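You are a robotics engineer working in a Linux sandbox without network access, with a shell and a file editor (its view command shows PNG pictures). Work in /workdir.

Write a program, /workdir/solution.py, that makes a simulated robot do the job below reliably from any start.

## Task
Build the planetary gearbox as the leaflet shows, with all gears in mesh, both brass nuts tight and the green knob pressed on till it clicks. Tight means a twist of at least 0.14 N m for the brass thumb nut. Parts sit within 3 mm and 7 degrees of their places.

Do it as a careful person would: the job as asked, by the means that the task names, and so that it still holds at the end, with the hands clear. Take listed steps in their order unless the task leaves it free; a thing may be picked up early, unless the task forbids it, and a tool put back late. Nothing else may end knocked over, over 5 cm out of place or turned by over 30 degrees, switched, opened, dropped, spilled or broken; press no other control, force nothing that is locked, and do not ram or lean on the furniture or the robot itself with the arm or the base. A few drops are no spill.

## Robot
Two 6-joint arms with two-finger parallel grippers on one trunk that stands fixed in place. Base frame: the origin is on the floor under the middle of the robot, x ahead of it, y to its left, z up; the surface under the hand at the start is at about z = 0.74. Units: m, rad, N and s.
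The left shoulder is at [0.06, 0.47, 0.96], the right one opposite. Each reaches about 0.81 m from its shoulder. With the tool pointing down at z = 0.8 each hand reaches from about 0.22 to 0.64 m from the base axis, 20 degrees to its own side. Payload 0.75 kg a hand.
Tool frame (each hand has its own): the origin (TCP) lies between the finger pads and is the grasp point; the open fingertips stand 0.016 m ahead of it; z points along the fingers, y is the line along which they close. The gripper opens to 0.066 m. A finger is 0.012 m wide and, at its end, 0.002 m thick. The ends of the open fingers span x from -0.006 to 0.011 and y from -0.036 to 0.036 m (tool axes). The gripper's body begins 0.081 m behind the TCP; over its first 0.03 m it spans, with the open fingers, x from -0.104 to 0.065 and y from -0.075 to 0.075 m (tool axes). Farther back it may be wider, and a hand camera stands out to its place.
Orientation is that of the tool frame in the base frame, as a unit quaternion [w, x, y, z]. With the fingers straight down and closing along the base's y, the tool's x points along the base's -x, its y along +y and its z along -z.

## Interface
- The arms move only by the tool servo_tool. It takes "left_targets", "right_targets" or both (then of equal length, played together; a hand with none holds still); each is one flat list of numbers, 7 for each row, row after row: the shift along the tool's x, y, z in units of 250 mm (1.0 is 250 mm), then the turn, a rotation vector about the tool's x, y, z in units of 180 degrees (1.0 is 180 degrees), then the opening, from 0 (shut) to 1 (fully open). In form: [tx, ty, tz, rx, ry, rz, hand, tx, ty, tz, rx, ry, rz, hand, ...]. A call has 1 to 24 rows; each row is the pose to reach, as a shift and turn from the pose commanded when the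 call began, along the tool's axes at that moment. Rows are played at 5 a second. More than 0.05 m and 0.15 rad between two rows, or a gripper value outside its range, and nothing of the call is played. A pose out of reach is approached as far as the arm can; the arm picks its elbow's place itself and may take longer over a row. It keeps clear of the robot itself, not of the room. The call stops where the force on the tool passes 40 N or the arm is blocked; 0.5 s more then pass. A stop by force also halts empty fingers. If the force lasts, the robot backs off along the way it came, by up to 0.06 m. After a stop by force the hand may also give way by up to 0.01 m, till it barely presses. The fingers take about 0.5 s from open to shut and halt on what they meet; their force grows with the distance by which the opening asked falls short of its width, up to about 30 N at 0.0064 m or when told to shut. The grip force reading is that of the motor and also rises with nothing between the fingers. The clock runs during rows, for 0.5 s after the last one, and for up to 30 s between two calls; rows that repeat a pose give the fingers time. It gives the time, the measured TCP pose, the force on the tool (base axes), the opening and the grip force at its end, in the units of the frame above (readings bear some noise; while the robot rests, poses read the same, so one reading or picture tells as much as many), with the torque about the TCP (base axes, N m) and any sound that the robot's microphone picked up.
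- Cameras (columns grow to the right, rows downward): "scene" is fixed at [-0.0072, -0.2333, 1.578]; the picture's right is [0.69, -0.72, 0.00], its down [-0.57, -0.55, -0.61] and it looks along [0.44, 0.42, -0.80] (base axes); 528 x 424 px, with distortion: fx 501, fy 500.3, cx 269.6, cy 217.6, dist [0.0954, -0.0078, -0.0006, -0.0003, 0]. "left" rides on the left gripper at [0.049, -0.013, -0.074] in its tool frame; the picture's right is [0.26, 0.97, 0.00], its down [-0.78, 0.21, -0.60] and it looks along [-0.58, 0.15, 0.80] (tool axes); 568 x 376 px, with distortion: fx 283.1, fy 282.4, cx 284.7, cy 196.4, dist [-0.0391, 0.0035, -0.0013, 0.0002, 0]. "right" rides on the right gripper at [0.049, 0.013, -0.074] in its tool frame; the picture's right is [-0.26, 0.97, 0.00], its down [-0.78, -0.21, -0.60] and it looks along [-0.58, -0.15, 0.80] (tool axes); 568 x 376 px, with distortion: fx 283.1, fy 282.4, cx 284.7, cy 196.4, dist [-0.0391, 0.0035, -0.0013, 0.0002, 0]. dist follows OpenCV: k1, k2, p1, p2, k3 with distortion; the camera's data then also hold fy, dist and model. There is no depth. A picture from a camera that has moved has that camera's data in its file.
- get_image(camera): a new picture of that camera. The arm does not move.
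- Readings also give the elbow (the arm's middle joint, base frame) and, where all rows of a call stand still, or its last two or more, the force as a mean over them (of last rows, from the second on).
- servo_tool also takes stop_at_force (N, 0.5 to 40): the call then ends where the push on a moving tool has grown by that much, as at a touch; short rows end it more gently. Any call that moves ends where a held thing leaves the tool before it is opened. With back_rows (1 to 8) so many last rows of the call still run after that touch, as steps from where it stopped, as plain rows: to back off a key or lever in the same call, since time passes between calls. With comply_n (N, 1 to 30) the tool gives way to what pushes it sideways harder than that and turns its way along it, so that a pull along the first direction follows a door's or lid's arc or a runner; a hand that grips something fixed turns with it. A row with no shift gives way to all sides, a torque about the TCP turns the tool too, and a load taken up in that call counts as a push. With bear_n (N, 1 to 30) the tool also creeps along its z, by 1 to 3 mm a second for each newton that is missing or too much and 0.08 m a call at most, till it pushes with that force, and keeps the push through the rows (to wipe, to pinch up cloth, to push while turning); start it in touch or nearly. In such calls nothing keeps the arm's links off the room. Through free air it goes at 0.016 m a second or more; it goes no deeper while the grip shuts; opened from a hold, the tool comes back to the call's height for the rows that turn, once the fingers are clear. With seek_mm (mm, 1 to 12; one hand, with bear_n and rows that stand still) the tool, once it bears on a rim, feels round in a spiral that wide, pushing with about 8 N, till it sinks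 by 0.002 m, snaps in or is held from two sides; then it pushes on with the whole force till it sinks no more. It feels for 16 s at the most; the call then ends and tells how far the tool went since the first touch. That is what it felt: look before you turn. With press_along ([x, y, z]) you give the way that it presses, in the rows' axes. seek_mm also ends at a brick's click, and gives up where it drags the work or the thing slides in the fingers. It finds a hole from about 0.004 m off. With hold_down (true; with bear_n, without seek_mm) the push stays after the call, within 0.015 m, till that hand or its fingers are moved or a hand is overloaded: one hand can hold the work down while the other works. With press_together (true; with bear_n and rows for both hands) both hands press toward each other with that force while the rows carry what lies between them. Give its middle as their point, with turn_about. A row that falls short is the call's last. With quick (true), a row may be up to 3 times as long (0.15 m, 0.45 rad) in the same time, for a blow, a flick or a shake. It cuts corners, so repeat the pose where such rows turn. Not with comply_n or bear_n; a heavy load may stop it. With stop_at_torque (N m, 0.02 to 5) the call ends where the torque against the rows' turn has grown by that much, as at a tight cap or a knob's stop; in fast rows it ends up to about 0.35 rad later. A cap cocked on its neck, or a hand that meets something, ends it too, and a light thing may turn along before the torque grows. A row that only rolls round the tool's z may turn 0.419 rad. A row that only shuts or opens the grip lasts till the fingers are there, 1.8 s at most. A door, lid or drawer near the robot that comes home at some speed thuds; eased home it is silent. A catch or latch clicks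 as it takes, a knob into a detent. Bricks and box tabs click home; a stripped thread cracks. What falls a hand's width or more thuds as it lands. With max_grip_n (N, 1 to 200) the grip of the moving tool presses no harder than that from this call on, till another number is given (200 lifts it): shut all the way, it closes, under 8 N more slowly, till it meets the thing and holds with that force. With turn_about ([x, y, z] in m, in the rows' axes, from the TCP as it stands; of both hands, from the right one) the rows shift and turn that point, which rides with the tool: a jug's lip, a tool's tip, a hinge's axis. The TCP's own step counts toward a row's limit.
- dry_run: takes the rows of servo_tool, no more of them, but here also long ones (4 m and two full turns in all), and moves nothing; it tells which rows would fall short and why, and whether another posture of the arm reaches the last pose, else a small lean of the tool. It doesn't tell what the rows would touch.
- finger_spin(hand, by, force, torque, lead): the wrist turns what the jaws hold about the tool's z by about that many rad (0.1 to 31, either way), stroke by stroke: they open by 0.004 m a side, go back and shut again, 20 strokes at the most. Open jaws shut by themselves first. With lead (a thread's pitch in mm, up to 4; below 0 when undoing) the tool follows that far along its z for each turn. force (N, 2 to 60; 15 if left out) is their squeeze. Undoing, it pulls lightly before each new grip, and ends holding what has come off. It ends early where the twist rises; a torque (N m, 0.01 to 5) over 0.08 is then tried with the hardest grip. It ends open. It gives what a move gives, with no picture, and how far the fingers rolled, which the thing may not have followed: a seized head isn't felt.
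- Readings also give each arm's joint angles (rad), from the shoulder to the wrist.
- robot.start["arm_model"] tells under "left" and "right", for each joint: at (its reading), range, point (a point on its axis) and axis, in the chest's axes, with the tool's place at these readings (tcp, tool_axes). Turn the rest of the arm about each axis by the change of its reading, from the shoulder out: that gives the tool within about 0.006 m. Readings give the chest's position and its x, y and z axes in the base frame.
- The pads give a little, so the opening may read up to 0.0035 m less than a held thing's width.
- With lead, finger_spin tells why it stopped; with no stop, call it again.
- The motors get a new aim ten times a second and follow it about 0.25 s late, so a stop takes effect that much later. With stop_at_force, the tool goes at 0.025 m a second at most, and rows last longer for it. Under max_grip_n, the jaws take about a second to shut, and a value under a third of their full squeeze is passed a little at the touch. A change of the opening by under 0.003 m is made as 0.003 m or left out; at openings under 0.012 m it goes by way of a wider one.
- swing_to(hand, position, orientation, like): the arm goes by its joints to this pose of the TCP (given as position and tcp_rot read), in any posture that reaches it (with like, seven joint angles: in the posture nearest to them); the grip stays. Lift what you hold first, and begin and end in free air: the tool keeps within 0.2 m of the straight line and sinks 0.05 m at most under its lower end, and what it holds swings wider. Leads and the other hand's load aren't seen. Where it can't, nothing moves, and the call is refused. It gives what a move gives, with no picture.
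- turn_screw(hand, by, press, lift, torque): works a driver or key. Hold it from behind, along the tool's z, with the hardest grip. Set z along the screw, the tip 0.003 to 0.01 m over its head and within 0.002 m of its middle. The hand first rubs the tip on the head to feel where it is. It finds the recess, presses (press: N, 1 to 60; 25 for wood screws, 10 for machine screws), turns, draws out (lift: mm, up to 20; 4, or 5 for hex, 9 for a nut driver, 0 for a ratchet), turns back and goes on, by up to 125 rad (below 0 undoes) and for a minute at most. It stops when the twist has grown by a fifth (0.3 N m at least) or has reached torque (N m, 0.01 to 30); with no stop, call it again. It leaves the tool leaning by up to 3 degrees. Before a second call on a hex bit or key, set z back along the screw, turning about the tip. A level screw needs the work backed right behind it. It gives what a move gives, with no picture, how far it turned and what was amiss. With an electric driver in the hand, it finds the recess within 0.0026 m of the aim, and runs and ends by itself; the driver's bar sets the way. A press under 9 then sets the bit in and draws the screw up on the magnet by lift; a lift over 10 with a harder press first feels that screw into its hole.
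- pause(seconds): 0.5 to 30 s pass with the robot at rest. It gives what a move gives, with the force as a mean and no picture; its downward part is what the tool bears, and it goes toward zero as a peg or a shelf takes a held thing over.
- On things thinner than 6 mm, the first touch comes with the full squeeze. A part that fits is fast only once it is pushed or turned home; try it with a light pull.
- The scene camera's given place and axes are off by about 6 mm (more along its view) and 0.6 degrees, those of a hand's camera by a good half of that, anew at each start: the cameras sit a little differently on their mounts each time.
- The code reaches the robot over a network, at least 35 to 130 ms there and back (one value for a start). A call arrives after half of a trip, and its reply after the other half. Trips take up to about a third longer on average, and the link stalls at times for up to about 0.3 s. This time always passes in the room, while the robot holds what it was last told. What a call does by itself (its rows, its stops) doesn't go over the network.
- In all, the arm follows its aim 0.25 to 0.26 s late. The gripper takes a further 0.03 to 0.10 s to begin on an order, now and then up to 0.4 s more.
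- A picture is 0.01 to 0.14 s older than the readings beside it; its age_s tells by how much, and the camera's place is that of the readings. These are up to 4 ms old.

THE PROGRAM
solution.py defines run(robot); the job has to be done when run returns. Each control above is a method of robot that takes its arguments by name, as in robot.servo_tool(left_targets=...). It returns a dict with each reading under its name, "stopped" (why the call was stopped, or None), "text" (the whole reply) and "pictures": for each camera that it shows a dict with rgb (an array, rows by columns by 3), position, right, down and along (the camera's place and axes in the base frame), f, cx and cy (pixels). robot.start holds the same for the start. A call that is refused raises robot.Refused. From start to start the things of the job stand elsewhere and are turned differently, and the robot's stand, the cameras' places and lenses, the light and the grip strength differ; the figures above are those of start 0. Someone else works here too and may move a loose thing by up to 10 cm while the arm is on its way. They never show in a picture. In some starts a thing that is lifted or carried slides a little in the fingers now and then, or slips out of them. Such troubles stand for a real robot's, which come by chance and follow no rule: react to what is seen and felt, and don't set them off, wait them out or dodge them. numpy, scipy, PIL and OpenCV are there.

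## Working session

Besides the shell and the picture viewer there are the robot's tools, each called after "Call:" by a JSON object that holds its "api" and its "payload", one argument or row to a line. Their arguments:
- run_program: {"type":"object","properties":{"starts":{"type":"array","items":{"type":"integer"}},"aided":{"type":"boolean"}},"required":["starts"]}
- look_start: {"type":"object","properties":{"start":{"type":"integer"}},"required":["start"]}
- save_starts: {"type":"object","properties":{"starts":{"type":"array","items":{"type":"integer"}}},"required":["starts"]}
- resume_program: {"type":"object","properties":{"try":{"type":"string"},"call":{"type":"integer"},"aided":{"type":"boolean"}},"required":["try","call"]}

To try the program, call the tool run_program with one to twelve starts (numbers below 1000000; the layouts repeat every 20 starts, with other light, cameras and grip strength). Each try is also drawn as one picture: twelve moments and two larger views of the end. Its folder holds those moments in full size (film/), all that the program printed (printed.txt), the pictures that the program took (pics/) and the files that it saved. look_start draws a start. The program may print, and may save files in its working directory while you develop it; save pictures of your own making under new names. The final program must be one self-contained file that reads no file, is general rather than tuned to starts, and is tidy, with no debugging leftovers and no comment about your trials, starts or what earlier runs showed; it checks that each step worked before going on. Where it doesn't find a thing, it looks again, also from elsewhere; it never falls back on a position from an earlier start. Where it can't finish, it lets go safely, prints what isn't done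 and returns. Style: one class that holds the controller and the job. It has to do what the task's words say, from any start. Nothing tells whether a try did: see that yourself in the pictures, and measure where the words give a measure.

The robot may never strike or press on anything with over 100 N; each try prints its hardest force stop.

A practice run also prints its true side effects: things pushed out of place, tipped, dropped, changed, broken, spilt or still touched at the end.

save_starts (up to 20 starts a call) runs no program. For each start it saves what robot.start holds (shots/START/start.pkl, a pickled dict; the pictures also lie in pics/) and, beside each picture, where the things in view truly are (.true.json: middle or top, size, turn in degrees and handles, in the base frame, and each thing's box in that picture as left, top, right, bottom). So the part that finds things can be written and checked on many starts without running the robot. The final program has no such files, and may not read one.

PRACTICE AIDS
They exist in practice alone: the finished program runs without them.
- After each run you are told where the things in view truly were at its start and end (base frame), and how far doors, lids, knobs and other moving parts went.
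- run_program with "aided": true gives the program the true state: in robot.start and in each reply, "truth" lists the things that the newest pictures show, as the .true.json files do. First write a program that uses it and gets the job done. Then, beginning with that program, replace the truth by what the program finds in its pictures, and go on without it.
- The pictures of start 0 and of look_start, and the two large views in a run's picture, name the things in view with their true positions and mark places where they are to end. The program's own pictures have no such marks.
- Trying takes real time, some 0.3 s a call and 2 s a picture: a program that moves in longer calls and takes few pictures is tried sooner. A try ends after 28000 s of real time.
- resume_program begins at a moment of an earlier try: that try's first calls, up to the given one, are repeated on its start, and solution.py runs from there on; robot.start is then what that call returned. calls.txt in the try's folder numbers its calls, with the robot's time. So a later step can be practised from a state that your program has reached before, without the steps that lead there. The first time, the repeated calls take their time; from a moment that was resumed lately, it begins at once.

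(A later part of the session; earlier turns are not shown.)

View /workdir/v/scenes0.png

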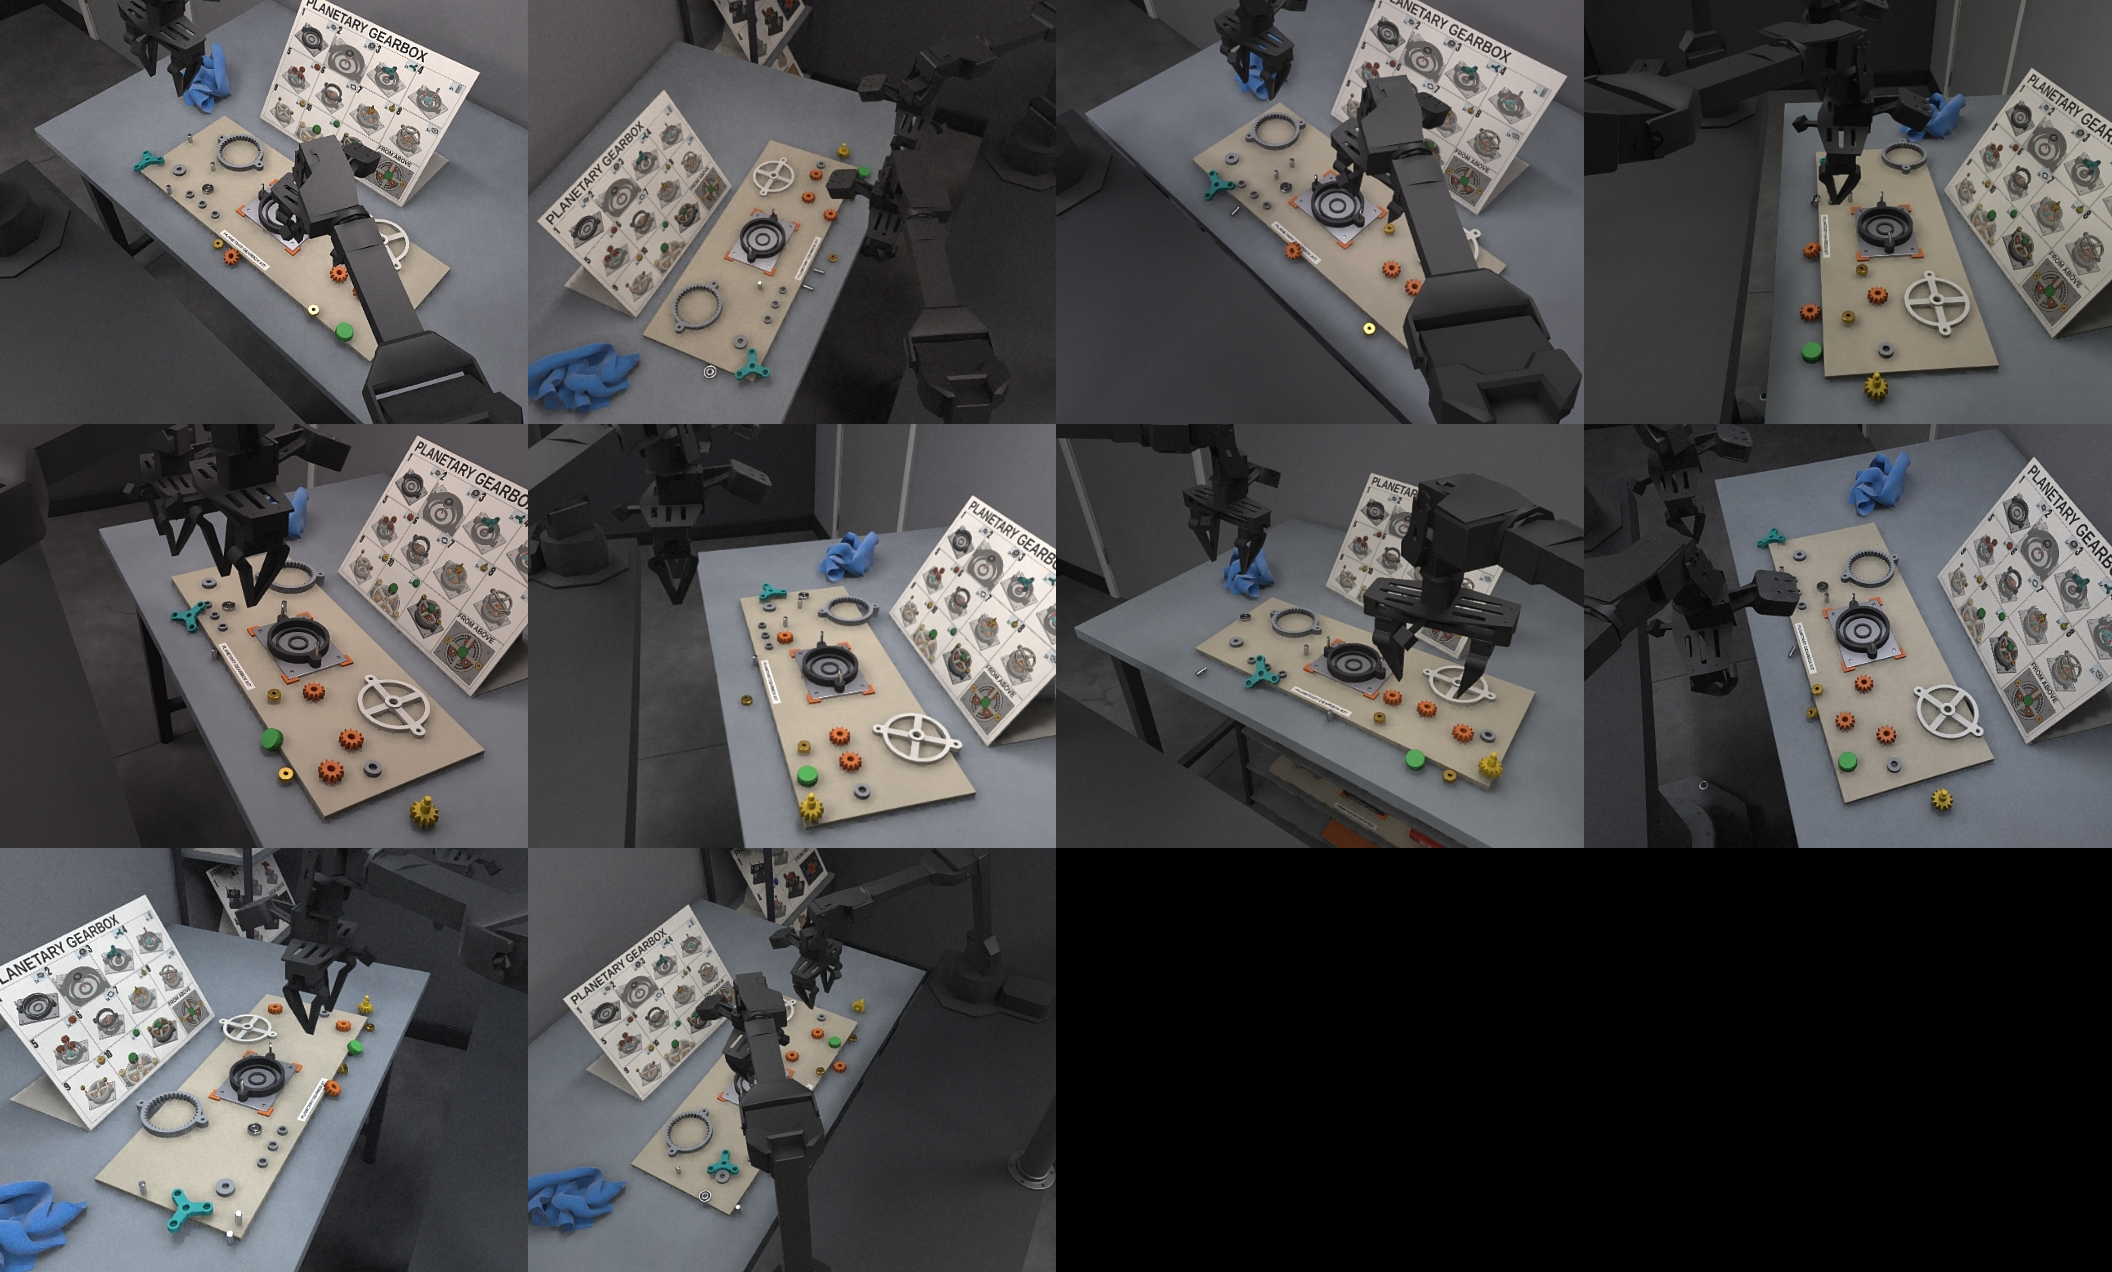

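View /workdir/v/s0.png

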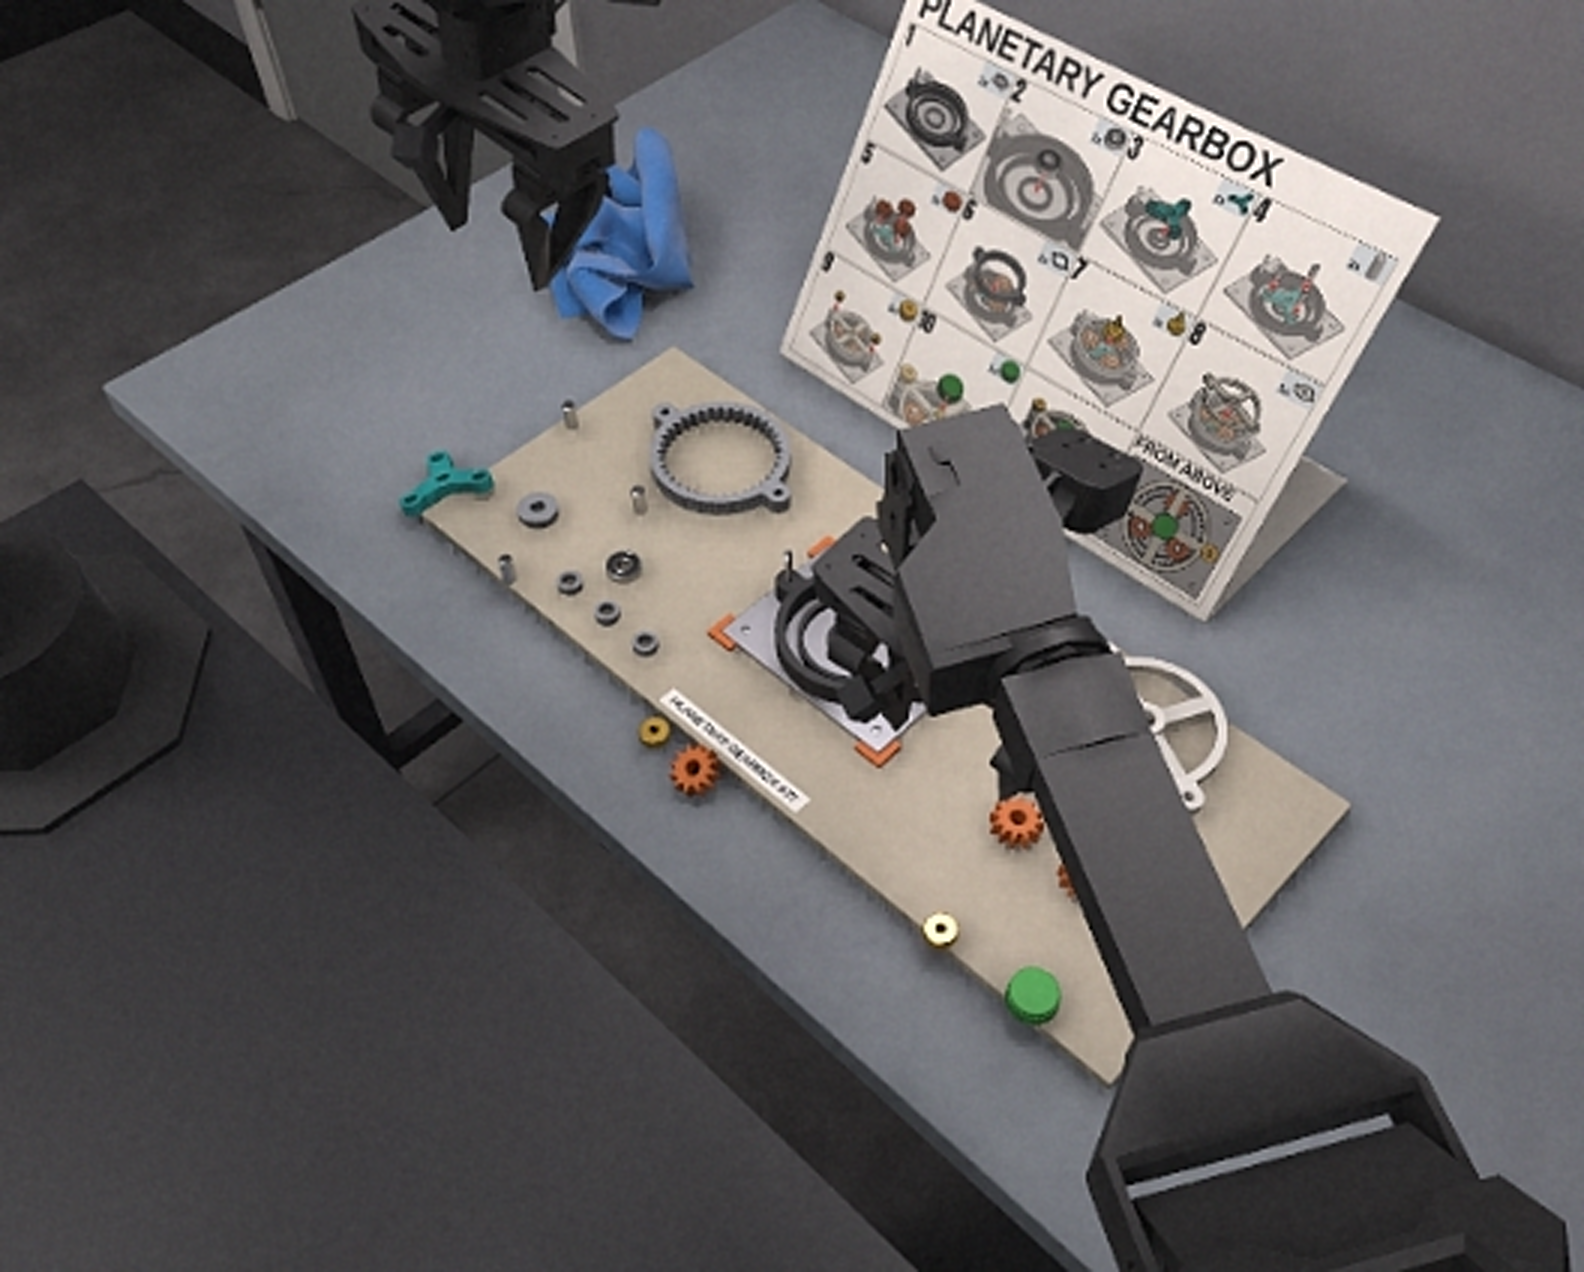

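```bash
cd /workdir; tail -n +186 summ.txt | cut -c1-125
```

```text
  yellow sun gear          [0.47, -0.336, 0.763] loc 0.356 -0.010 yaw -155.0 tilt 0 [0.74, 0.786] 
== 11 [0.3562, 0.2206, 1.0701] [0.2817, -0.0693, 1.0856] [0.0001, -0.0002, 0.9601] [ 0.2346 -0.5956  1.3825] {'scene': ((424,
  black ball bearing       [0.505, 0.312, 0.756] loc -0.192 -0.025 yaw 172.0 tilt 0 [0.752, 0.76] 
  black gearbox housing    [0.53, 0.12, 0.779] loc 0.000 0.000 yaw -90.0 tilt 0 [0.752, 0.806] 
  brass thumb nut          [0.5, 0.004, 0.758] loc 0.116 -0.030 yaw 45.0 tilt 0 [0.752, 0.765] 
  brass thumb nut          [0.383, -0.135, 0.746] loc 0.255 -0.147 yaw -2.0 tilt 0 [0.74, 0.753] 
  gearbox kit board        [0.53, 0.12, 0.75] loc 0.000 0.000 yaw -90.0 tilt 0 [0.74, 0.761] [0.64, 0.26, 0.021]
  green drive knob         [0.43, -0.074, 0.759] loc 0.194 -0.100 yaw 18.0 tilt 0 [0.752, 0.766] 
  grey ring gear           [0.592, 0.315, 0.759] loc -0.195 0.062 yaw -90.0 tilt 0 [0.752, 0.766] 
  orange planet gear       [0.386, 0.091, 0.753] loc 0.029 -0.144 yaw 2.0 tilt 24 [0.739, 0.767] 
  orange planet gear       [0.495, -0.055, 0.759] loc 0.175 -0.035 yaw -90.0 tilt 0 [0.752, 0.766] 
  orange planet gear       [0.501, -0.132, 0.759] loc 0.252 -0.029 yaw 120.0 tilt 0 [0.752, 0.766] 
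  steel planet axle        [0.458, 0.251, 0.764] loc -0.131 -0.072 yaw 121.0 tilt 0 [0.752, 0.776] 
  steel planet axle        [0.495, 0.447, 0.752] loc -0.327 -0.035 yaw -67.0 tilt 0 [0.74, 0.764] 
  steel planet axle        [0.47, 0.219, 0.764] loc -0.099 -0.060 yaw -138.0 tilt 0 [0.752, 0.776] 
  teal planet carrier      [0.425, 0.447, 0.753] loc -0.327 -0.105 yaw -145.0 tilt 21 [0.733, 0.772] 
  white gearbox cover      [0.613, -0.043, 0.758] loc 0.163 0.083 yaw 92.0 tilt 0 [0.752, 0.765] 
  yellow sun gear          [0.487, -0.243, 0.763] loc 0.363 -0.043 yaw -56.0 tilt 0 [0.74, 0.786] 
== 12 [0.3488, 0.0612, 0.9647] [0.4338, -0.3031, 1.0315] [-0.0002, 0.0, 0.9602] [0.1253 0.3419 2.063 ] {'scene': ((424, 528, 
  black ball bearing       [0.391, 0.187, 0.756] loc -0.217 -0.089 yaw 44.0 tilt 0 [0.752, 0.76] 
  black gearbox housing    [0.48, -0.03, 0.779] loc 0.000 0.000 yaw -90.0 tilt 0 [0.752, 0.806] 
  brass thumb nut          [0.336, -0.021, 0.746] loc -0.009 -0.144 yaw -145.0 tilt 0 [0.74, 0.753] 
  brass thumb nut          [0.356, -0.209, 0.758] loc 0.179 -0.124 yaw -157.0 tilt 0 [0.752, 0.765] 
  gearbox kit board        [0.48, -0.03, 0.75] loc 0.000 0.000 yaw -90.0 tilt 0 [0.74, 0.761] [0.64, 0.26, 0.021]
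  green drive knob         [0.357, -0.271, 0.759] loc 0.241 -0.123 yaw -145.0 tilt 0 [0.752, 0.766] 
  grey ring gear           [0.538, 0.195, 0.759] loc -0.225 0.058 yaw -86.0 tilt 0 [0.752, 0.766] 
  orange planet gear       [0.334, -0.136, 0.753] loc 0.106 -0.146 yaw -135.0 tilt 24 [0.737, 0.769] 
  orange planet gear       [0.426, -0.207, 0.759] loc 0.177 -0.054 yaw 119.0 tilt 0 [0.752, 0.766] 
  orange planet gear       [0.445, -0.26, 0.759] loc 0.230 -0.035 yaw -90.0 tilt 0 [0.752, 0.766] 
  steel planet axle        [0.34, 0.017, 0.752] loc -0.047 -0.140 yaw 73.0 tilt 0 [0.74, 0.764] 
  steel planet axle        [0.424, 0.148, 0.764] loc -0.178 -0.056 yaw 148.0 tilt 0 [0.752, 0.776] 
  steel planet axle        [0.436, 0.187, 0.764] loc -0.217 -0.044 yaw 176.0 tilt 0 [0.752, 0.776] 
  teal planet carrier      [0.43, 0.276, 0.76] loc -0.306 -0.050 yaw -96.0 tilt 0 [0.752, 0.769] 
  white gearbox cover      [0.576, -0.27, 0.758] loc 0.240 0.096 yaw -105.0 tilt 0 [0.752, 0.765] 
  yellow sun gear          [0.478, -0.393, 0.763] loc 0.363 -0.002 yaw -94.0 tilt 0 [0.74, 0.786] 
== 13 [0.377, 0.1821, 0.9997] [0.2814, -0.0704, 1.0592] [-0.0001, 0.0001, 0.9603] [0.0948 0.7933 1.4175] {'scene': ((424, 528
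  black ball bearing       [0.381, 0.243, 0.756] loc -0.123 -0.049 yaw 35.0 tilt 0 [0.752, 0.76] 
  black gearbox housing    [0.43, 0.12, 0.779] loc 0.000 0.000 yaw -90.0 tilt 0 [0.752, 0.806] 
  brass thumb nut          [0.276, 0.045, 0.746] loc 0.075 -0.154 yaw -177.0 tilt 180 [0.74, 0.753] 
  brass thumb nut          [0.349, -0.068, 0.758] loc 0.188 -0.081 yaw -36.0 tilt 0 [0.752, 0.765] 
  gearbox kit board        [0.43, 0.12, 0.75] loc 0.000 0.000 yaw -90.0 tilt 0 [0.74, 0.761] [0.64, 0.26, 0.021]
  green drive knob         [0.289, -0.184, 0.754] loc 0.304 -0.141 yaw 129.0 tilt 29 [0.737, 0.771] 
  grey ring gear           [0.509, 0.367, 0.759] loc -0.247 0.079 yaw 63.0 tilt 0 [0.752, 0.766] 
  orange planet gear       [0.395, 0.0, 0.759] loc 0.120 -0.035 yaw -90.0 tilt 0 [0.752, 0.766] 
  orange planet gear       [0.395, -0.055, 0.759] loc 0.175 -0.035 yaw -90.0 tilt 0 [0.752, 0.766] 
  orange planet gear       [0.395, -0.11, 0.759] loc 0.230 -0.035 yaw -90.0 tilt 0 [0.752, 0.766] 
  steel planet axle        [0.431, 0.224, 0.764] loc -0.104 0.001 yaw 111.0 tilt 0 [0.752, 0.776] 
  steel planet axle        [0.434, 0.021, 0.764] loc 0.099 0.004 yaw 38.0 tilt 0 [0.752, 0.776] 
  steel planet axle        [0.291, 0.147, 0.752] loc -0.027 -0.139 yaw -170.0 tilt 0 [0.74, 0.764] 
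  teal planet carrier      [0.282, 0.368, 0.749] loc -0.248 -0.148 yaw 84.0 tilt 14 [0.732, 0.766] 
  white gearbox cover      [0.522, -0.139, 0.758] loc 0.259 0.092 yaw -111.0 tilt 0 [0.752, 0.765] 
  yellow sun gear          [0.386, -0.254, 0.763] loc 0.374 -0.044 yaw 68.0 tilt 0 [0.74, 0.786] 
== 14 [0.2954, 0.1958, 1.0938] [0.3463, -0.0723, 0.9933] [0.0, -0.0, 0.96] [0.0371 0.7744 1.4021] {'scene': ((424, 528, 3), 5
  black ball bearing       [0.45, 0.293, 0.756] loc -0.123 -0.080 yaw 52.0 tilt 0 [0.752, 0.76] 
  black gearbox housing    [0.53, 0.17, 0.779] loc 0.000 0.000 yaw -90.0 tilt 0 [0.752, 0.806] 
  brass thumb nut          [0.417, 0.034, 0.758] loc 0.136 -0.113 yaw -145.0 tilt 0 [0.752, 0.765] 
  brass thumb nut          [0.447, -0.063, 0.758] loc 0.233 -0.083 yaw -80.0 tilt 0 [0.752, 0.765] 
  gearbox kit board        [0.53, 0.17, 0.75] loc 0.000 0.000 yaw -90.0 tilt 0 [0.74, 0.761] [0.64, 0.26, 0.021]
  green drive knob         [0.392, -0.08, 0.755] loc 0.250 -0.138 yaw 61.0 tilt 35 [0.737, 0.774] 
  grey ring gear           [0.592, 0.365, 0.759] loc -0.195 0.062 yaw -90.0 tilt 0 [0.752, 0.766] 
  orange planet gear       [0.495, 0.05, 0.759] loc 0.120 -0.035 yaw -90.0 tilt 0 [0.752, 0.766] 
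  orange planet gear       [0.495, -0.005, 0.759] loc 0.175 -0.035 yaw -90.0 tilt 0 [0.752, 0.766] 
  orange planet gear       [0.495, -0.06, 0.759] loc 0.230 -0.035 yaw -90.0 tilt 0 [0.752, 0.766] 
  steel planet axle        [0.386, 0.478, 0.752] loc -0.308 -0.144 yaw -83.0 tilt 0 [0.74, 0.764] 
  steel planet axle        [0.411, 0.503, 0.752] loc -0.333 -0.119 yaw 151.0 tilt 0 [0.74, 0.764] 
  steel planet axle        [0.523, 0.477, 0.764] loc -0.307 -0.007 yaw -107.0 tilt 0 [0.752, 0.776] 
  teal planet carrier      [0.397, 0.199, 0.753] loc -0.029 -0.133 yaw -137.0 tilt 15 [0.732, 0.773] 
  white gearbox cover      [0.621, -0.108, 0.758] loc 0.278 0.091 yaw 71.0 tilt 0 [0.752, 0.765] 
  yellow sun gear          [0.436, -0.204, 0.753] loc 0.374 -0.094 yaw 119.0 tilt 117 [0.724, 0.783] 
== 15 [0.4159, 0.2436, 0.9961] [0.2757, -0.0894, 1.0633] [-0.0002, -0.0002, 0.96] [0.238  1.065  1.6072] {'scene': ((424, 528
  black ball bearing       [0.502, 0.302, 0.756] loc -0.182 -0.028 yaw 178.0 tilt 0 [0.752, 0.76] 
  black gearbox housing    [0.53, 0.12, 0.779] loc 0.000 0.000 yaw -90.0 tilt 0 [0.752, 0.806] 
  brass thumb nut          [0.432, -0.01, 0.758] loc 0.130 -0.098 yaw -90.0 tilt 0 [0.752, 0.765] 
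  brass thumb nut          [0.387, -0.06, 0.746] loc 0.180 -0.143 yaw 105.0 tilt 0 [0.74, 0.753] 
  gearbox kit board        [0.53, 0.12, 0.75] loc 0.000 0.000 yaw -90.0 tilt 0 [0.74, 0.761] [0.64, 0.26, 0.021]
  green drive knob         [0.451, -0.109, 0.759] loc 0.229 -0.079 yaw 80.0 tilt 0 [0.752, 0.766] 
  grey ring gear           [0.592, 0.315, 0.759] loc -0.195 0.062 yaw -90.0 tilt 0 [0.752, 0.766] 
  orange planet gear       [0.495, 0.0, 0.759] loc 0.120 -0.035 yaw -90.0 tilt 0 [0.752, 0.766] 
  orange planet gear       [0.495, -0.055, 0.759] loc 0.175 -0.035 yaw -90.0 tilt 0 [0.752, 0.766] 
  orange planet gear       [0.385, -0.186, 0.753] loc 0.306 -0.145 yaw -50.0 tilt 24 [0.737, 0.769] 
  steel planet axle        [0.382, -0.002, 0.745] loc 0.122 -0.148 yaw 91.0 tilt 90 [0.738, 0.752] 
  steel planet axle        [0.384, 0.253, 0.745] loc -0.133 -0.146 yaw 91.0 tilt 90 [0.738, 0.752] 
  steel planet axle        [0.552, 0.216, 0.764] loc -0.096 0.022 yaw -134.0 tilt 0 [0.752, 0.776] 
  teal planet carrier      [0.454, 0.425, 0.76] loc -0.305 -0.076 yaw 127.0 tilt 0 [0.752, 0.769] 
  white gearbox cover      [0.592, -0.075, 0.758] loc 0.195 0.062 yaw -90.0 tilt 0 [0.752, 0.765] 
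  yellow sun gear          [0.611, -0.183, 0.775] loc 0.303 0.081 yaw -150.0 tilt 0 [0.752, 0.798] 
== 16 [0.3849, 0.3392, 1.0633] [0.3467, -0.0712, 0.9643] [-0.0, 0.0001, 0.96] [0.0406 0.1434 1.7919] {'scene': ((424, 528, 3)
  black ball bearing       [0.39, 0.408, 0.744] loc -0.338 -0.040 yaw 14.0 tilt 0 [0.74, 0.748] 
  black gearbox housing    [0.43, 0.07, 0.779] loc 0.000 0.000 yaw -90.0 tilt 0 [0.752, 0.806] 
  brass thumb nut          [0.332, -0.06, 0.758] loc 0.130 -0.098 yaw -90.0 tilt 0 [0.752, 0.765] 
  brass thumb nut          [0.399, -0.081, 0.758] loc 0.151 -0.031 yaw -46.0 tilt 0 [0.752, 0.765] 
  gearbox kit board        [0.43, 0.07, 0.75] loc 0.000 0.000 yaw -90.0 tilt 0 [0.74, 0.761] [0.64, 0.26, 0.021]
  green drive knob         [0.284, -0.252, 0.747] loc 0.322 -0.146 yaw -54.0 tilt 0 [0.74, 0.754] 
  grey ring gear           [0.492, 0.265, 0.759] loc -0.195 0.062 yaw -90.0 tilt 0 [0.752, 0.766] 
  orange planet gear       [0.292, 0.079, 0.755] loc -0.009 -0.138 yaw 130.0 tilt 35 [0.735, 0.775] 
  orange planet gear       [0.288, -0.165, 0.754] loc 0.235 -0.142 yaw 97.0 tilt 27 [0.739, 0.769] 
  orange planet gear       [0.35, -0.115, 0.759] loc 0.185 -0.080 yaw 105.0 tilt 0 [0.752, 0.766] 
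  steel planet axle        [0.256, -0.03, 0.745] loc 0.100 -0.174 yaw 86.0 tilt 90 [0.738, 0.752] 
  steel planet axle        [0.362, 0.226, 0.764] loc -0.156 -0.068 yaw -98.0 tilt 0 [0.752, 0.776] 
  steel planet axle        [0.411, 0.315, 0.764] loc -0.245 -0.019 yaw 111.0 tilt 0 [0.752, 0.776] 
  teal planet carrier      [0.337, 0.323, 0.762] loc -0.253 -0.093 yaw -113.0 tilt 6 [0.748, 0.775] 
  white gearbox cover      [0.518, -0.195, 0.758] loc 0.265 0.088 yaw 15.0 tilt 0 [0.752, 0.765] 
  yellow sun gear          [0.357, -0.232, 0.775] loc 0.302 -0.073 yaw 176.0 tilt 0 [0.752, 0.798] 
== 17 [0.3481, 0.233, 1.0576] [0.3476, -0.0678, 1.0285] [0.0002, 0.0002, 0.9599] [0.1869 0.8092 1.441 ] {'scene': ((424, 528,
  black ball bearing       [0.327, 0.431, 0.744] loc -0.311 -0.153 yaw 128.0 tilt 0 [0.74, 0.748] 
  black gearbox housing    [0.48, 0.12, 0.779] loc 0.000 0.000 yaw -90.0 tilt 0 [0.752, 0.806] 
  brass thumb nut          [0.375, 0.017, 0.758] loc 0.103 -0.105 yaw -156.0 tilt 0 [0.752, 0.765] 
  brass thumb nut          [0.371, -0.121, 0.758] loc 0.241 -0.109 yaw -15.0 tilt 0 [0.752, 0.765] 
  gearbox kit board        [0.48, 0.12, 0.75] loc 0.000 0.000 yaw -90.0 tilt 0 [0.74, 0.761] [0.64, 0.26, 0.021]
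  green drive knob         [0.333, -0.176, 0.747] loc 0.296 -0.147 yaw 158.0 tilt 0 [0.74, 0.754] 
  grey ring gear           [0.541, 0.388, 0.759] loc -0.268 0.061 yaw 97.0 tilt 0 [0.752, 0.766] 
  orange planet gear       [0.43, 0.0, 0.759] loc 0.120 -0.050 yaw -165.0 tilt 0 [0.752, 0.766] 
  orange planet gear       [0.445, -0.055, 0.759] loc 0.175 -0.035 yaw -90.0 tilt 0 [0.752, 0.766] 
  orange planet gear       [0.331, -0.05, 0.747] loc 0.170 -0.149 yaw -119.0 tilt 0 [0.74, 0.754] 
  steel planet axle        [0.447, 0.23, 0.764] loc -0.110 -0.033 yaw 96.0 tilt 0 [0.752, 0.776] 
  steel planet axle        [0.336, 0.067, 0.752] loc 0.053 -0.144 yaw -80.0 tilt 0 [0.74, 0.764] 
  steel planet axle        [0.457, 0.267, 0.764] loc -0.147 -0.023 yaw -115.0 tilt 0 [0.752, 0.776] 
  teal planet carrier      [0.362, 0.334, 0.76] loc -0.214 -0.118 yaw -54.0 tilt 0 [0.752, 0.769] 
  white gearbox cover      [0.542, -0.075, 0.758] loc 0.195 0.062 yaw -90.0 tilt 0 [0.752, 0.765] 
  yellow sun gear          [0.414, -0.195, 0.775] loc 0.315 -0.066 yaw -78.0 tilt 0 [0.752, 0.798] 
== 18 [0.363, 0.2085, 1.0405] [0.2706, -0.1038, 1.0695] [0.0, 0.0001, 0.9601] [ 0.1598 -0.6474  1.3347] {'scene': ((424, 528,
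  black ball bearing       [0.373, 0.189, 0.756] loc -0.119 -0.057 yaw 19.0 tilt 0 [0.752, 0.76] 
  black gearbox housing    [0.43, 0.07, 0.779] loc 0.000 0.000 yaw -90.0 tilt 0 [0.752, 0.806] 
  brass thumb nut          [0.289, 0.021, 0.746] loc 0.049 -0.141 yaw -170.0 tilt 0 [0.74, 0.753] 
  brass thumb nut          [0.28, -0.089, 0.746] loc 0.159 -0.150 yaw -56.0 tilt 0 [0.74, 0.753] 
  gearbox kit board        [0.43, 0.07, 0.75] loc 0.000 0.000 yaw -90.0 tilt 0 [0.74, 0.761] [0.64, 0.26, 0.021]
  green drive knob         [0.293, -0.212, 0.756] loc 0.282 -0.137 yaw -63.0 tilt 41 [0.736, 0.776] 
  grey ring gear           [0.505, 0.308, 0.759] loc -0.238 0.075 yaw -115.0 tilt 0 [0.752, 0.766] 
  orange planet gear       [0.29, 0.089, 0.754] loc -0.019 -0.140 yaw -49.0 tilt 30 [0.736, 0.773] 
  orange planet gear       [0.395, -0.105, 0.759] loc 0.175 -0.035 yaw -90.0 tilt 0 [0.752, 0.766] 
  orange planet gear       [0.395, -0.16, 0.759] loc 0.230 -0.035 yaw -90.0 tilt 0 [0.752, 0.766] 
  steel planet axle        [0.289, 0.276, 0.752] loc -0.206 -0.141 yaw 178.0 tilt 0 [0.74, 0.764] 
  steel planet axle        [0.286, 0.166, 0.752] loc -0.096 -0.144 yaw 41.0 tilt 0 [0.74, 0.764] 
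  steel planet axle        [0.372, 0.26, 0.764] loc -0.190 -0.058 yaw 118.0 tilt 0 [0.752, 0.776] 
  teal planet carrier      [0.364, 0.351, 0.76] loc -0.281 -0.066 yaw -44.0 tilt 13 [0.741, 0.779] 
  white gearbox cover      [0.492, -0.125, 0.758] loc 0.195 0.062 yaw -90.0 tilt 0 [0.752, 0.765] 
  yellow sun gear          [0.443, -0.243, 0.775] loc 0.313 0.013 yaw -40.0 tilt 0 [0.752, 0.798] 
== 19 [0.3757, 0.2734, 1.0399] [0.3511, -0.0435, 0.9959] [-0.0, 0.0002, 0.9599] [0.0566 0.1088 1.7199] {'scene': ((424, 528, 
  black ball bearing       [0.41, 0.457, 0.756] loc -0.287 -0.020 yaw 44.0 tilt 0 [0.752, 0.76] 
  black gearbox housing    [0.43, 0.17, 0.779] loc 0.000 0.000 yaw -90.0 tilt 0 [0.752, 0.806] 
  brass thumb nut          [0.352, 0.026, 0.758] loc 0.144 -0.078 yaw -179.0 tilt 0 [0.752, 0.765] 
  brass thumb nut          [0.311, -0.038, 0.758] loc 0.208 -0.119 yaw 136.0 tilt 0 [0.752, 0.765] 
  gearbox kit board        [0.43, 0.17, 0.75] loc 0.000 0.000 yaw -90.0 tilt 0 [0.74, 0.761] [0.64, 0.26, 0.021]
  green drive knob         [0.525, 0.019, 0.759] loc 0.151 0.095 yaw 24.0 tilt 0 [0.752, 0.766] 
  grey ring gear           [0.528, 0.338, 0.759] loc -0.168 0.098 yaw -82.0 tilt 0 [0.752, 0.766] 
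  orange planet gear       [0.395, 0.05, 0.759] loc 0.120 -0.035 yaw -90.0 tilt 0 [0.752, 0.766] 
  orange planet gear       [0.395, -0.005, 0.759] loc 0.175 -0.035 yaw -90.0 tilt 0 [0.752, 0.766] 
  orange planet gear       [0.395, -0.06, 0.759] loc 0.230 -0.035 yaw -90.0 tilt 0 [0.752, 0.766] 
  steel planet axle        [0.356, 0.354, 0.764] loc -0.184 -0.074 yaw 145.0 tilt 0 [0.752, 0.776] 
  steel planet axle        [0.445, 0.4, 0.764] loc -0.230 0.015 yaw 159.0 tilt 0 [0.752, 0.776] 
  steel planet axle        [0.38, 0.274, 0.764] loc -0.104 -0.050 yaw -70.0 tilt 0 [0.752, 0.776] 
  teal planet carrier      [0.33, 0.452, 0.761] loc -0.282 -0.100 yaw -33.0 tilt 4 [0.749, 0.772] 
  white gearbox cover      [0.517, -0.081, 0.758] loc 0.251 0.087 yaw 174.0 tilt 0 [0.752, 0.765] 
  yellow sun gear          [0.393, -0.198, 0.763] loc 0.368 -0.037 yaw 128.0 tilt 0 [0.74, 0.786] 
```

View /workdir/v/scenes10.png

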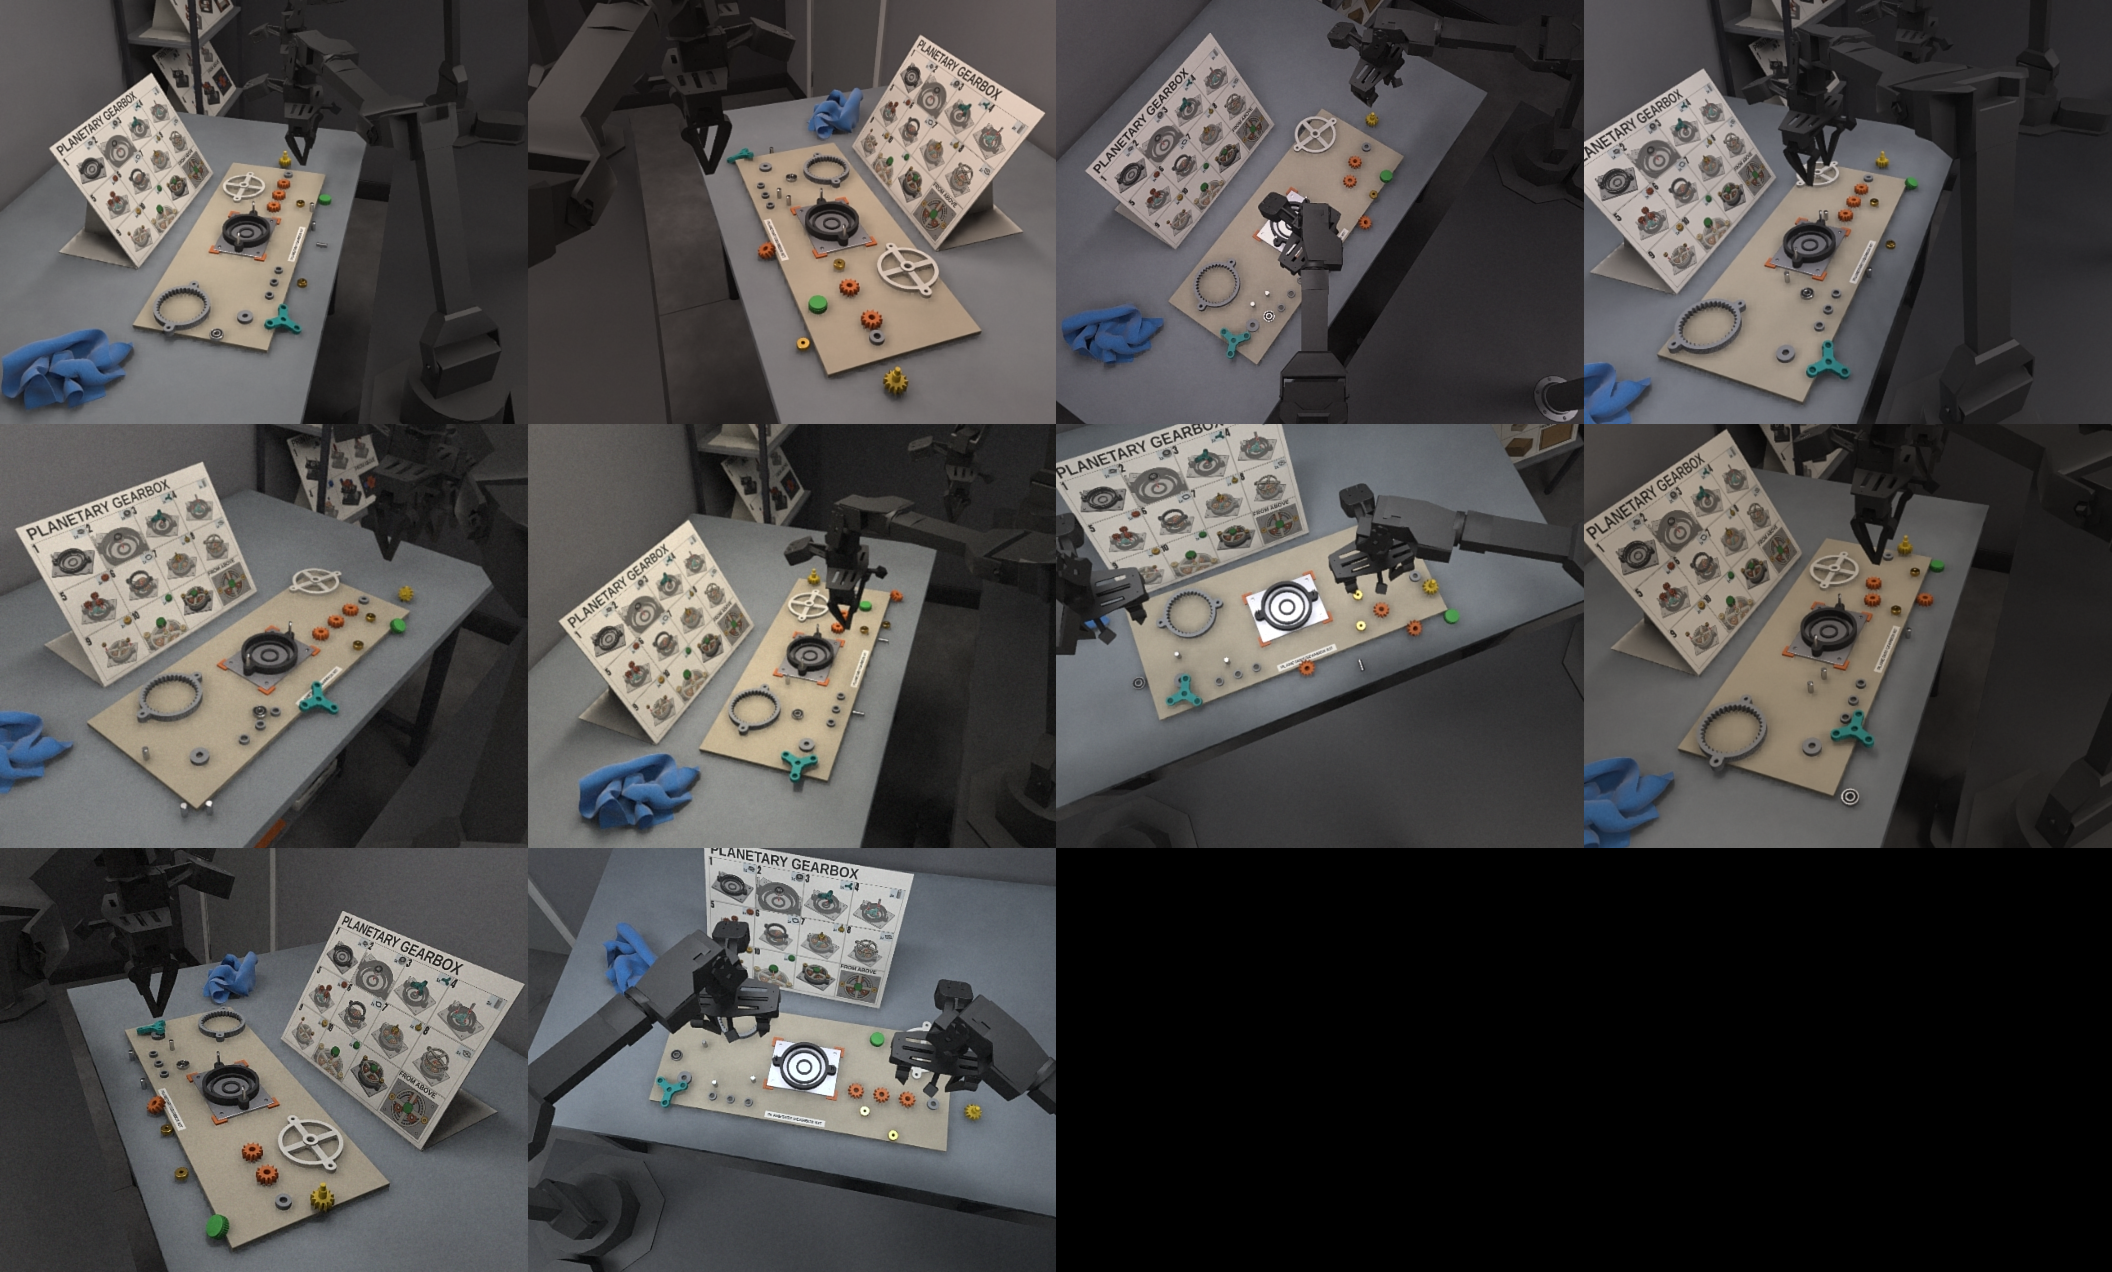

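Call:
{"api": "look_start", "payload": {
  "start": 4
}}

```text
time_s: 0.0
left_position: [0.3491, 0.0557, 0.964]
left_tcp_rot: [-0.004, 0.001, 1.0, 0.006]
left_contact_force: [0.0, 0.1, 0.7]
left_wrist_torque: [-0.04, -0.05, -0.01]
left_width: 0.066
left_grasp_force: 0.0
left_joint angles: [0.962, 0.557, 0.0, 1.08, 0.0, 1.52, 0.958]
left_elbow: [0.1792, 0.2991, 1.183]
right_position: [0.3378, -0.2467, 1.066]
right_tcp_rot: [-0.003, -0.001, 1.0, -0.003]
right_contact_force: [-0.2, 0.9, -0.1]
right_wrist_torque: [0.01, 0.03, 0.02]
right_width: 0.066
right_grasp_force: 0.0
right_joint angles: [0.677, -0.003, 0.0, 1.557, 0.0, 1.6, 0.675]
right_elbow: [0.106, -0.4331, 1.2601]
chest position: [0.0, -0.0001, 0.9601]
chest axes: [[1.0, 0.0004, 0.0], [-0.0004, 1.0, 0.0], [0.0, 0.0, 1.0]]
pictures: runs/002_start4/pics/000_scene.png, runs/002_start4/pics/000_right.png, runs/002_start4/pics/000_left.png
```

```bash
cd /workdir; mkdir -p dev; cat > dev/base0.py <<'E'
import numpy as np, pickle, time
from scipy.spatial.transform import Rotation as Rot
def quat2R(q): return Rot.from_quat([q[1],q[2],q[3],q[0]]).as_matrix()
def R2quat(R):
    q=Rot.from_matrix(R).as_quat(); return [q[3],q[0],q[1],q[2]]
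def rv(v): return Rot.from_rotvec(v).as_matrix()
DOWN=np.diag([-1.,1,-1])
def down(yaw=0,pitch=0,roll=0):
    return rv([0,0,np.radians(yaw)])@DOWN@rv([0,np.radians(pitch),0])@rv([np.radians(roll),0,0])
class B:
    def __init__(s,robot):
        s.r=robot; s.last=robot.start; s.cmd={h:s.pose(h) for h in('left','right')}; s.open={'left':1.,'right':1.}; s.log=[]
    def pose(s,h): return quat2R(s.last[h+'_tcp_rot']),np.array(s.last[h+'_position'])
    def call(s,name,**k):
        t=time.time(); r=getattr(s.r,name)(**k)
        if 'left_position' in r: s.last=r
        s.log.append((name,k,r,{h:(c[0].copy(),c[1].copy()) for h,c in s.cmd.items()}))
        print(len(s.log),name,'%.2f'%(time.time()-t),'stopped',r.get('stopped'),list(r.get('pictures',{})),r.get('time_s'))
        return r
    def move(s,h,R,p,o=None,step=0.04,ang=0.13,hold=1,**k):
        if o is not None: s.open[h]=o
        while True:
            R0,p0=s.cmd[h]; d=R0.T@(np.array(p)-p0); w=Rot.from_matrix(R0.T@R).as_rotvec()
            n=max(1,int(np.ceil(max(np.linalg.norm(d)/step,np.linalg.norm(w)/ang))))
            m=min(n,24-hold); rows=[]
            for i in list(range(1,m+1))+[m]*hold: rows+=list(d*i/n/.25)+list(w*i/n/np.pi)+[s.open[h]]
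            s.cmd[h]=(R0@rv(w*m/n),p0+R0@d*m/n)
            r=s.call('servo_tool',**{h+'_targets':[float(x) for x in rows]},**k)
            Rm,pm=s.pose(h); print('   err',np.round((pm-s.cmd[h][1])*1000,1),np.round(np.degrees(Rot.from_matrix(Rm@s.cmd[h][0].T).as_rotvec()),1),'F',r[h+'_contact_force'],r[h+'_wrist_torque'],'w',r[h+'_width'],r[h+'_grasp_force'])
            if m==n or r['stopped']: return r
    def pic(s,c): return s.call('get_image',camera=c)
    def save(s): pickle.dump(s.log,open('log.pkl','wb'))
E
cat dev/base0.py > solution.py; cat >> solution.py <<'E'
def run(robot):
    b=B(robot)
    print(robot.start.keys()); print([x for x in dir(robot) if not x.startswith('_')])
    r=b.move('left',down(),[0.40,0.30,1.0]); print(r['text']); print(r.keys())
    r=b.move('right',down(),[0.40,-0.3,1.0]); print(r['text'])
    r=b.pic('scene'); print(r['text']); print(r.keys()); print(r.get('truth'))
    # leaflet
    for y in (0.20,0.10):
        b.move('left',down(0,-20),[0.56,y,0.98]); b.pic('left')
    for z in (1.0,0.9):
      for y in (0.20,0.12,0.04):
        b.move('left',down(0,-15),[0.62 if z<0.95 else 0.68,y,z]); b.pic('left')
    b.move('left',down(),[0.45,0.07,0.95]); b.pic('left')
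    b.move('left',down(),[0.43,0.07,0.83]); b.pic('left')
    b.move('left',down(0,30),[0.43,0.07,0.83]); b.pic('left')
    b.save()
E
```

```text
(no output)
```

```bash
cd /workdir; python3 -c "
import pickle,numpy as np,cv2
d=pickle.load(open('shots/19/start.pkl','rb'))
cv2.imwrite('v/a.png',np.hstack([cv2.resize(cv2.imread('shots/19/pics/000_scene.png'),None,fx=3,fy=3,interpolation=cv2.INTER_CUBIC)]))
"
```

```text
(no output)
```

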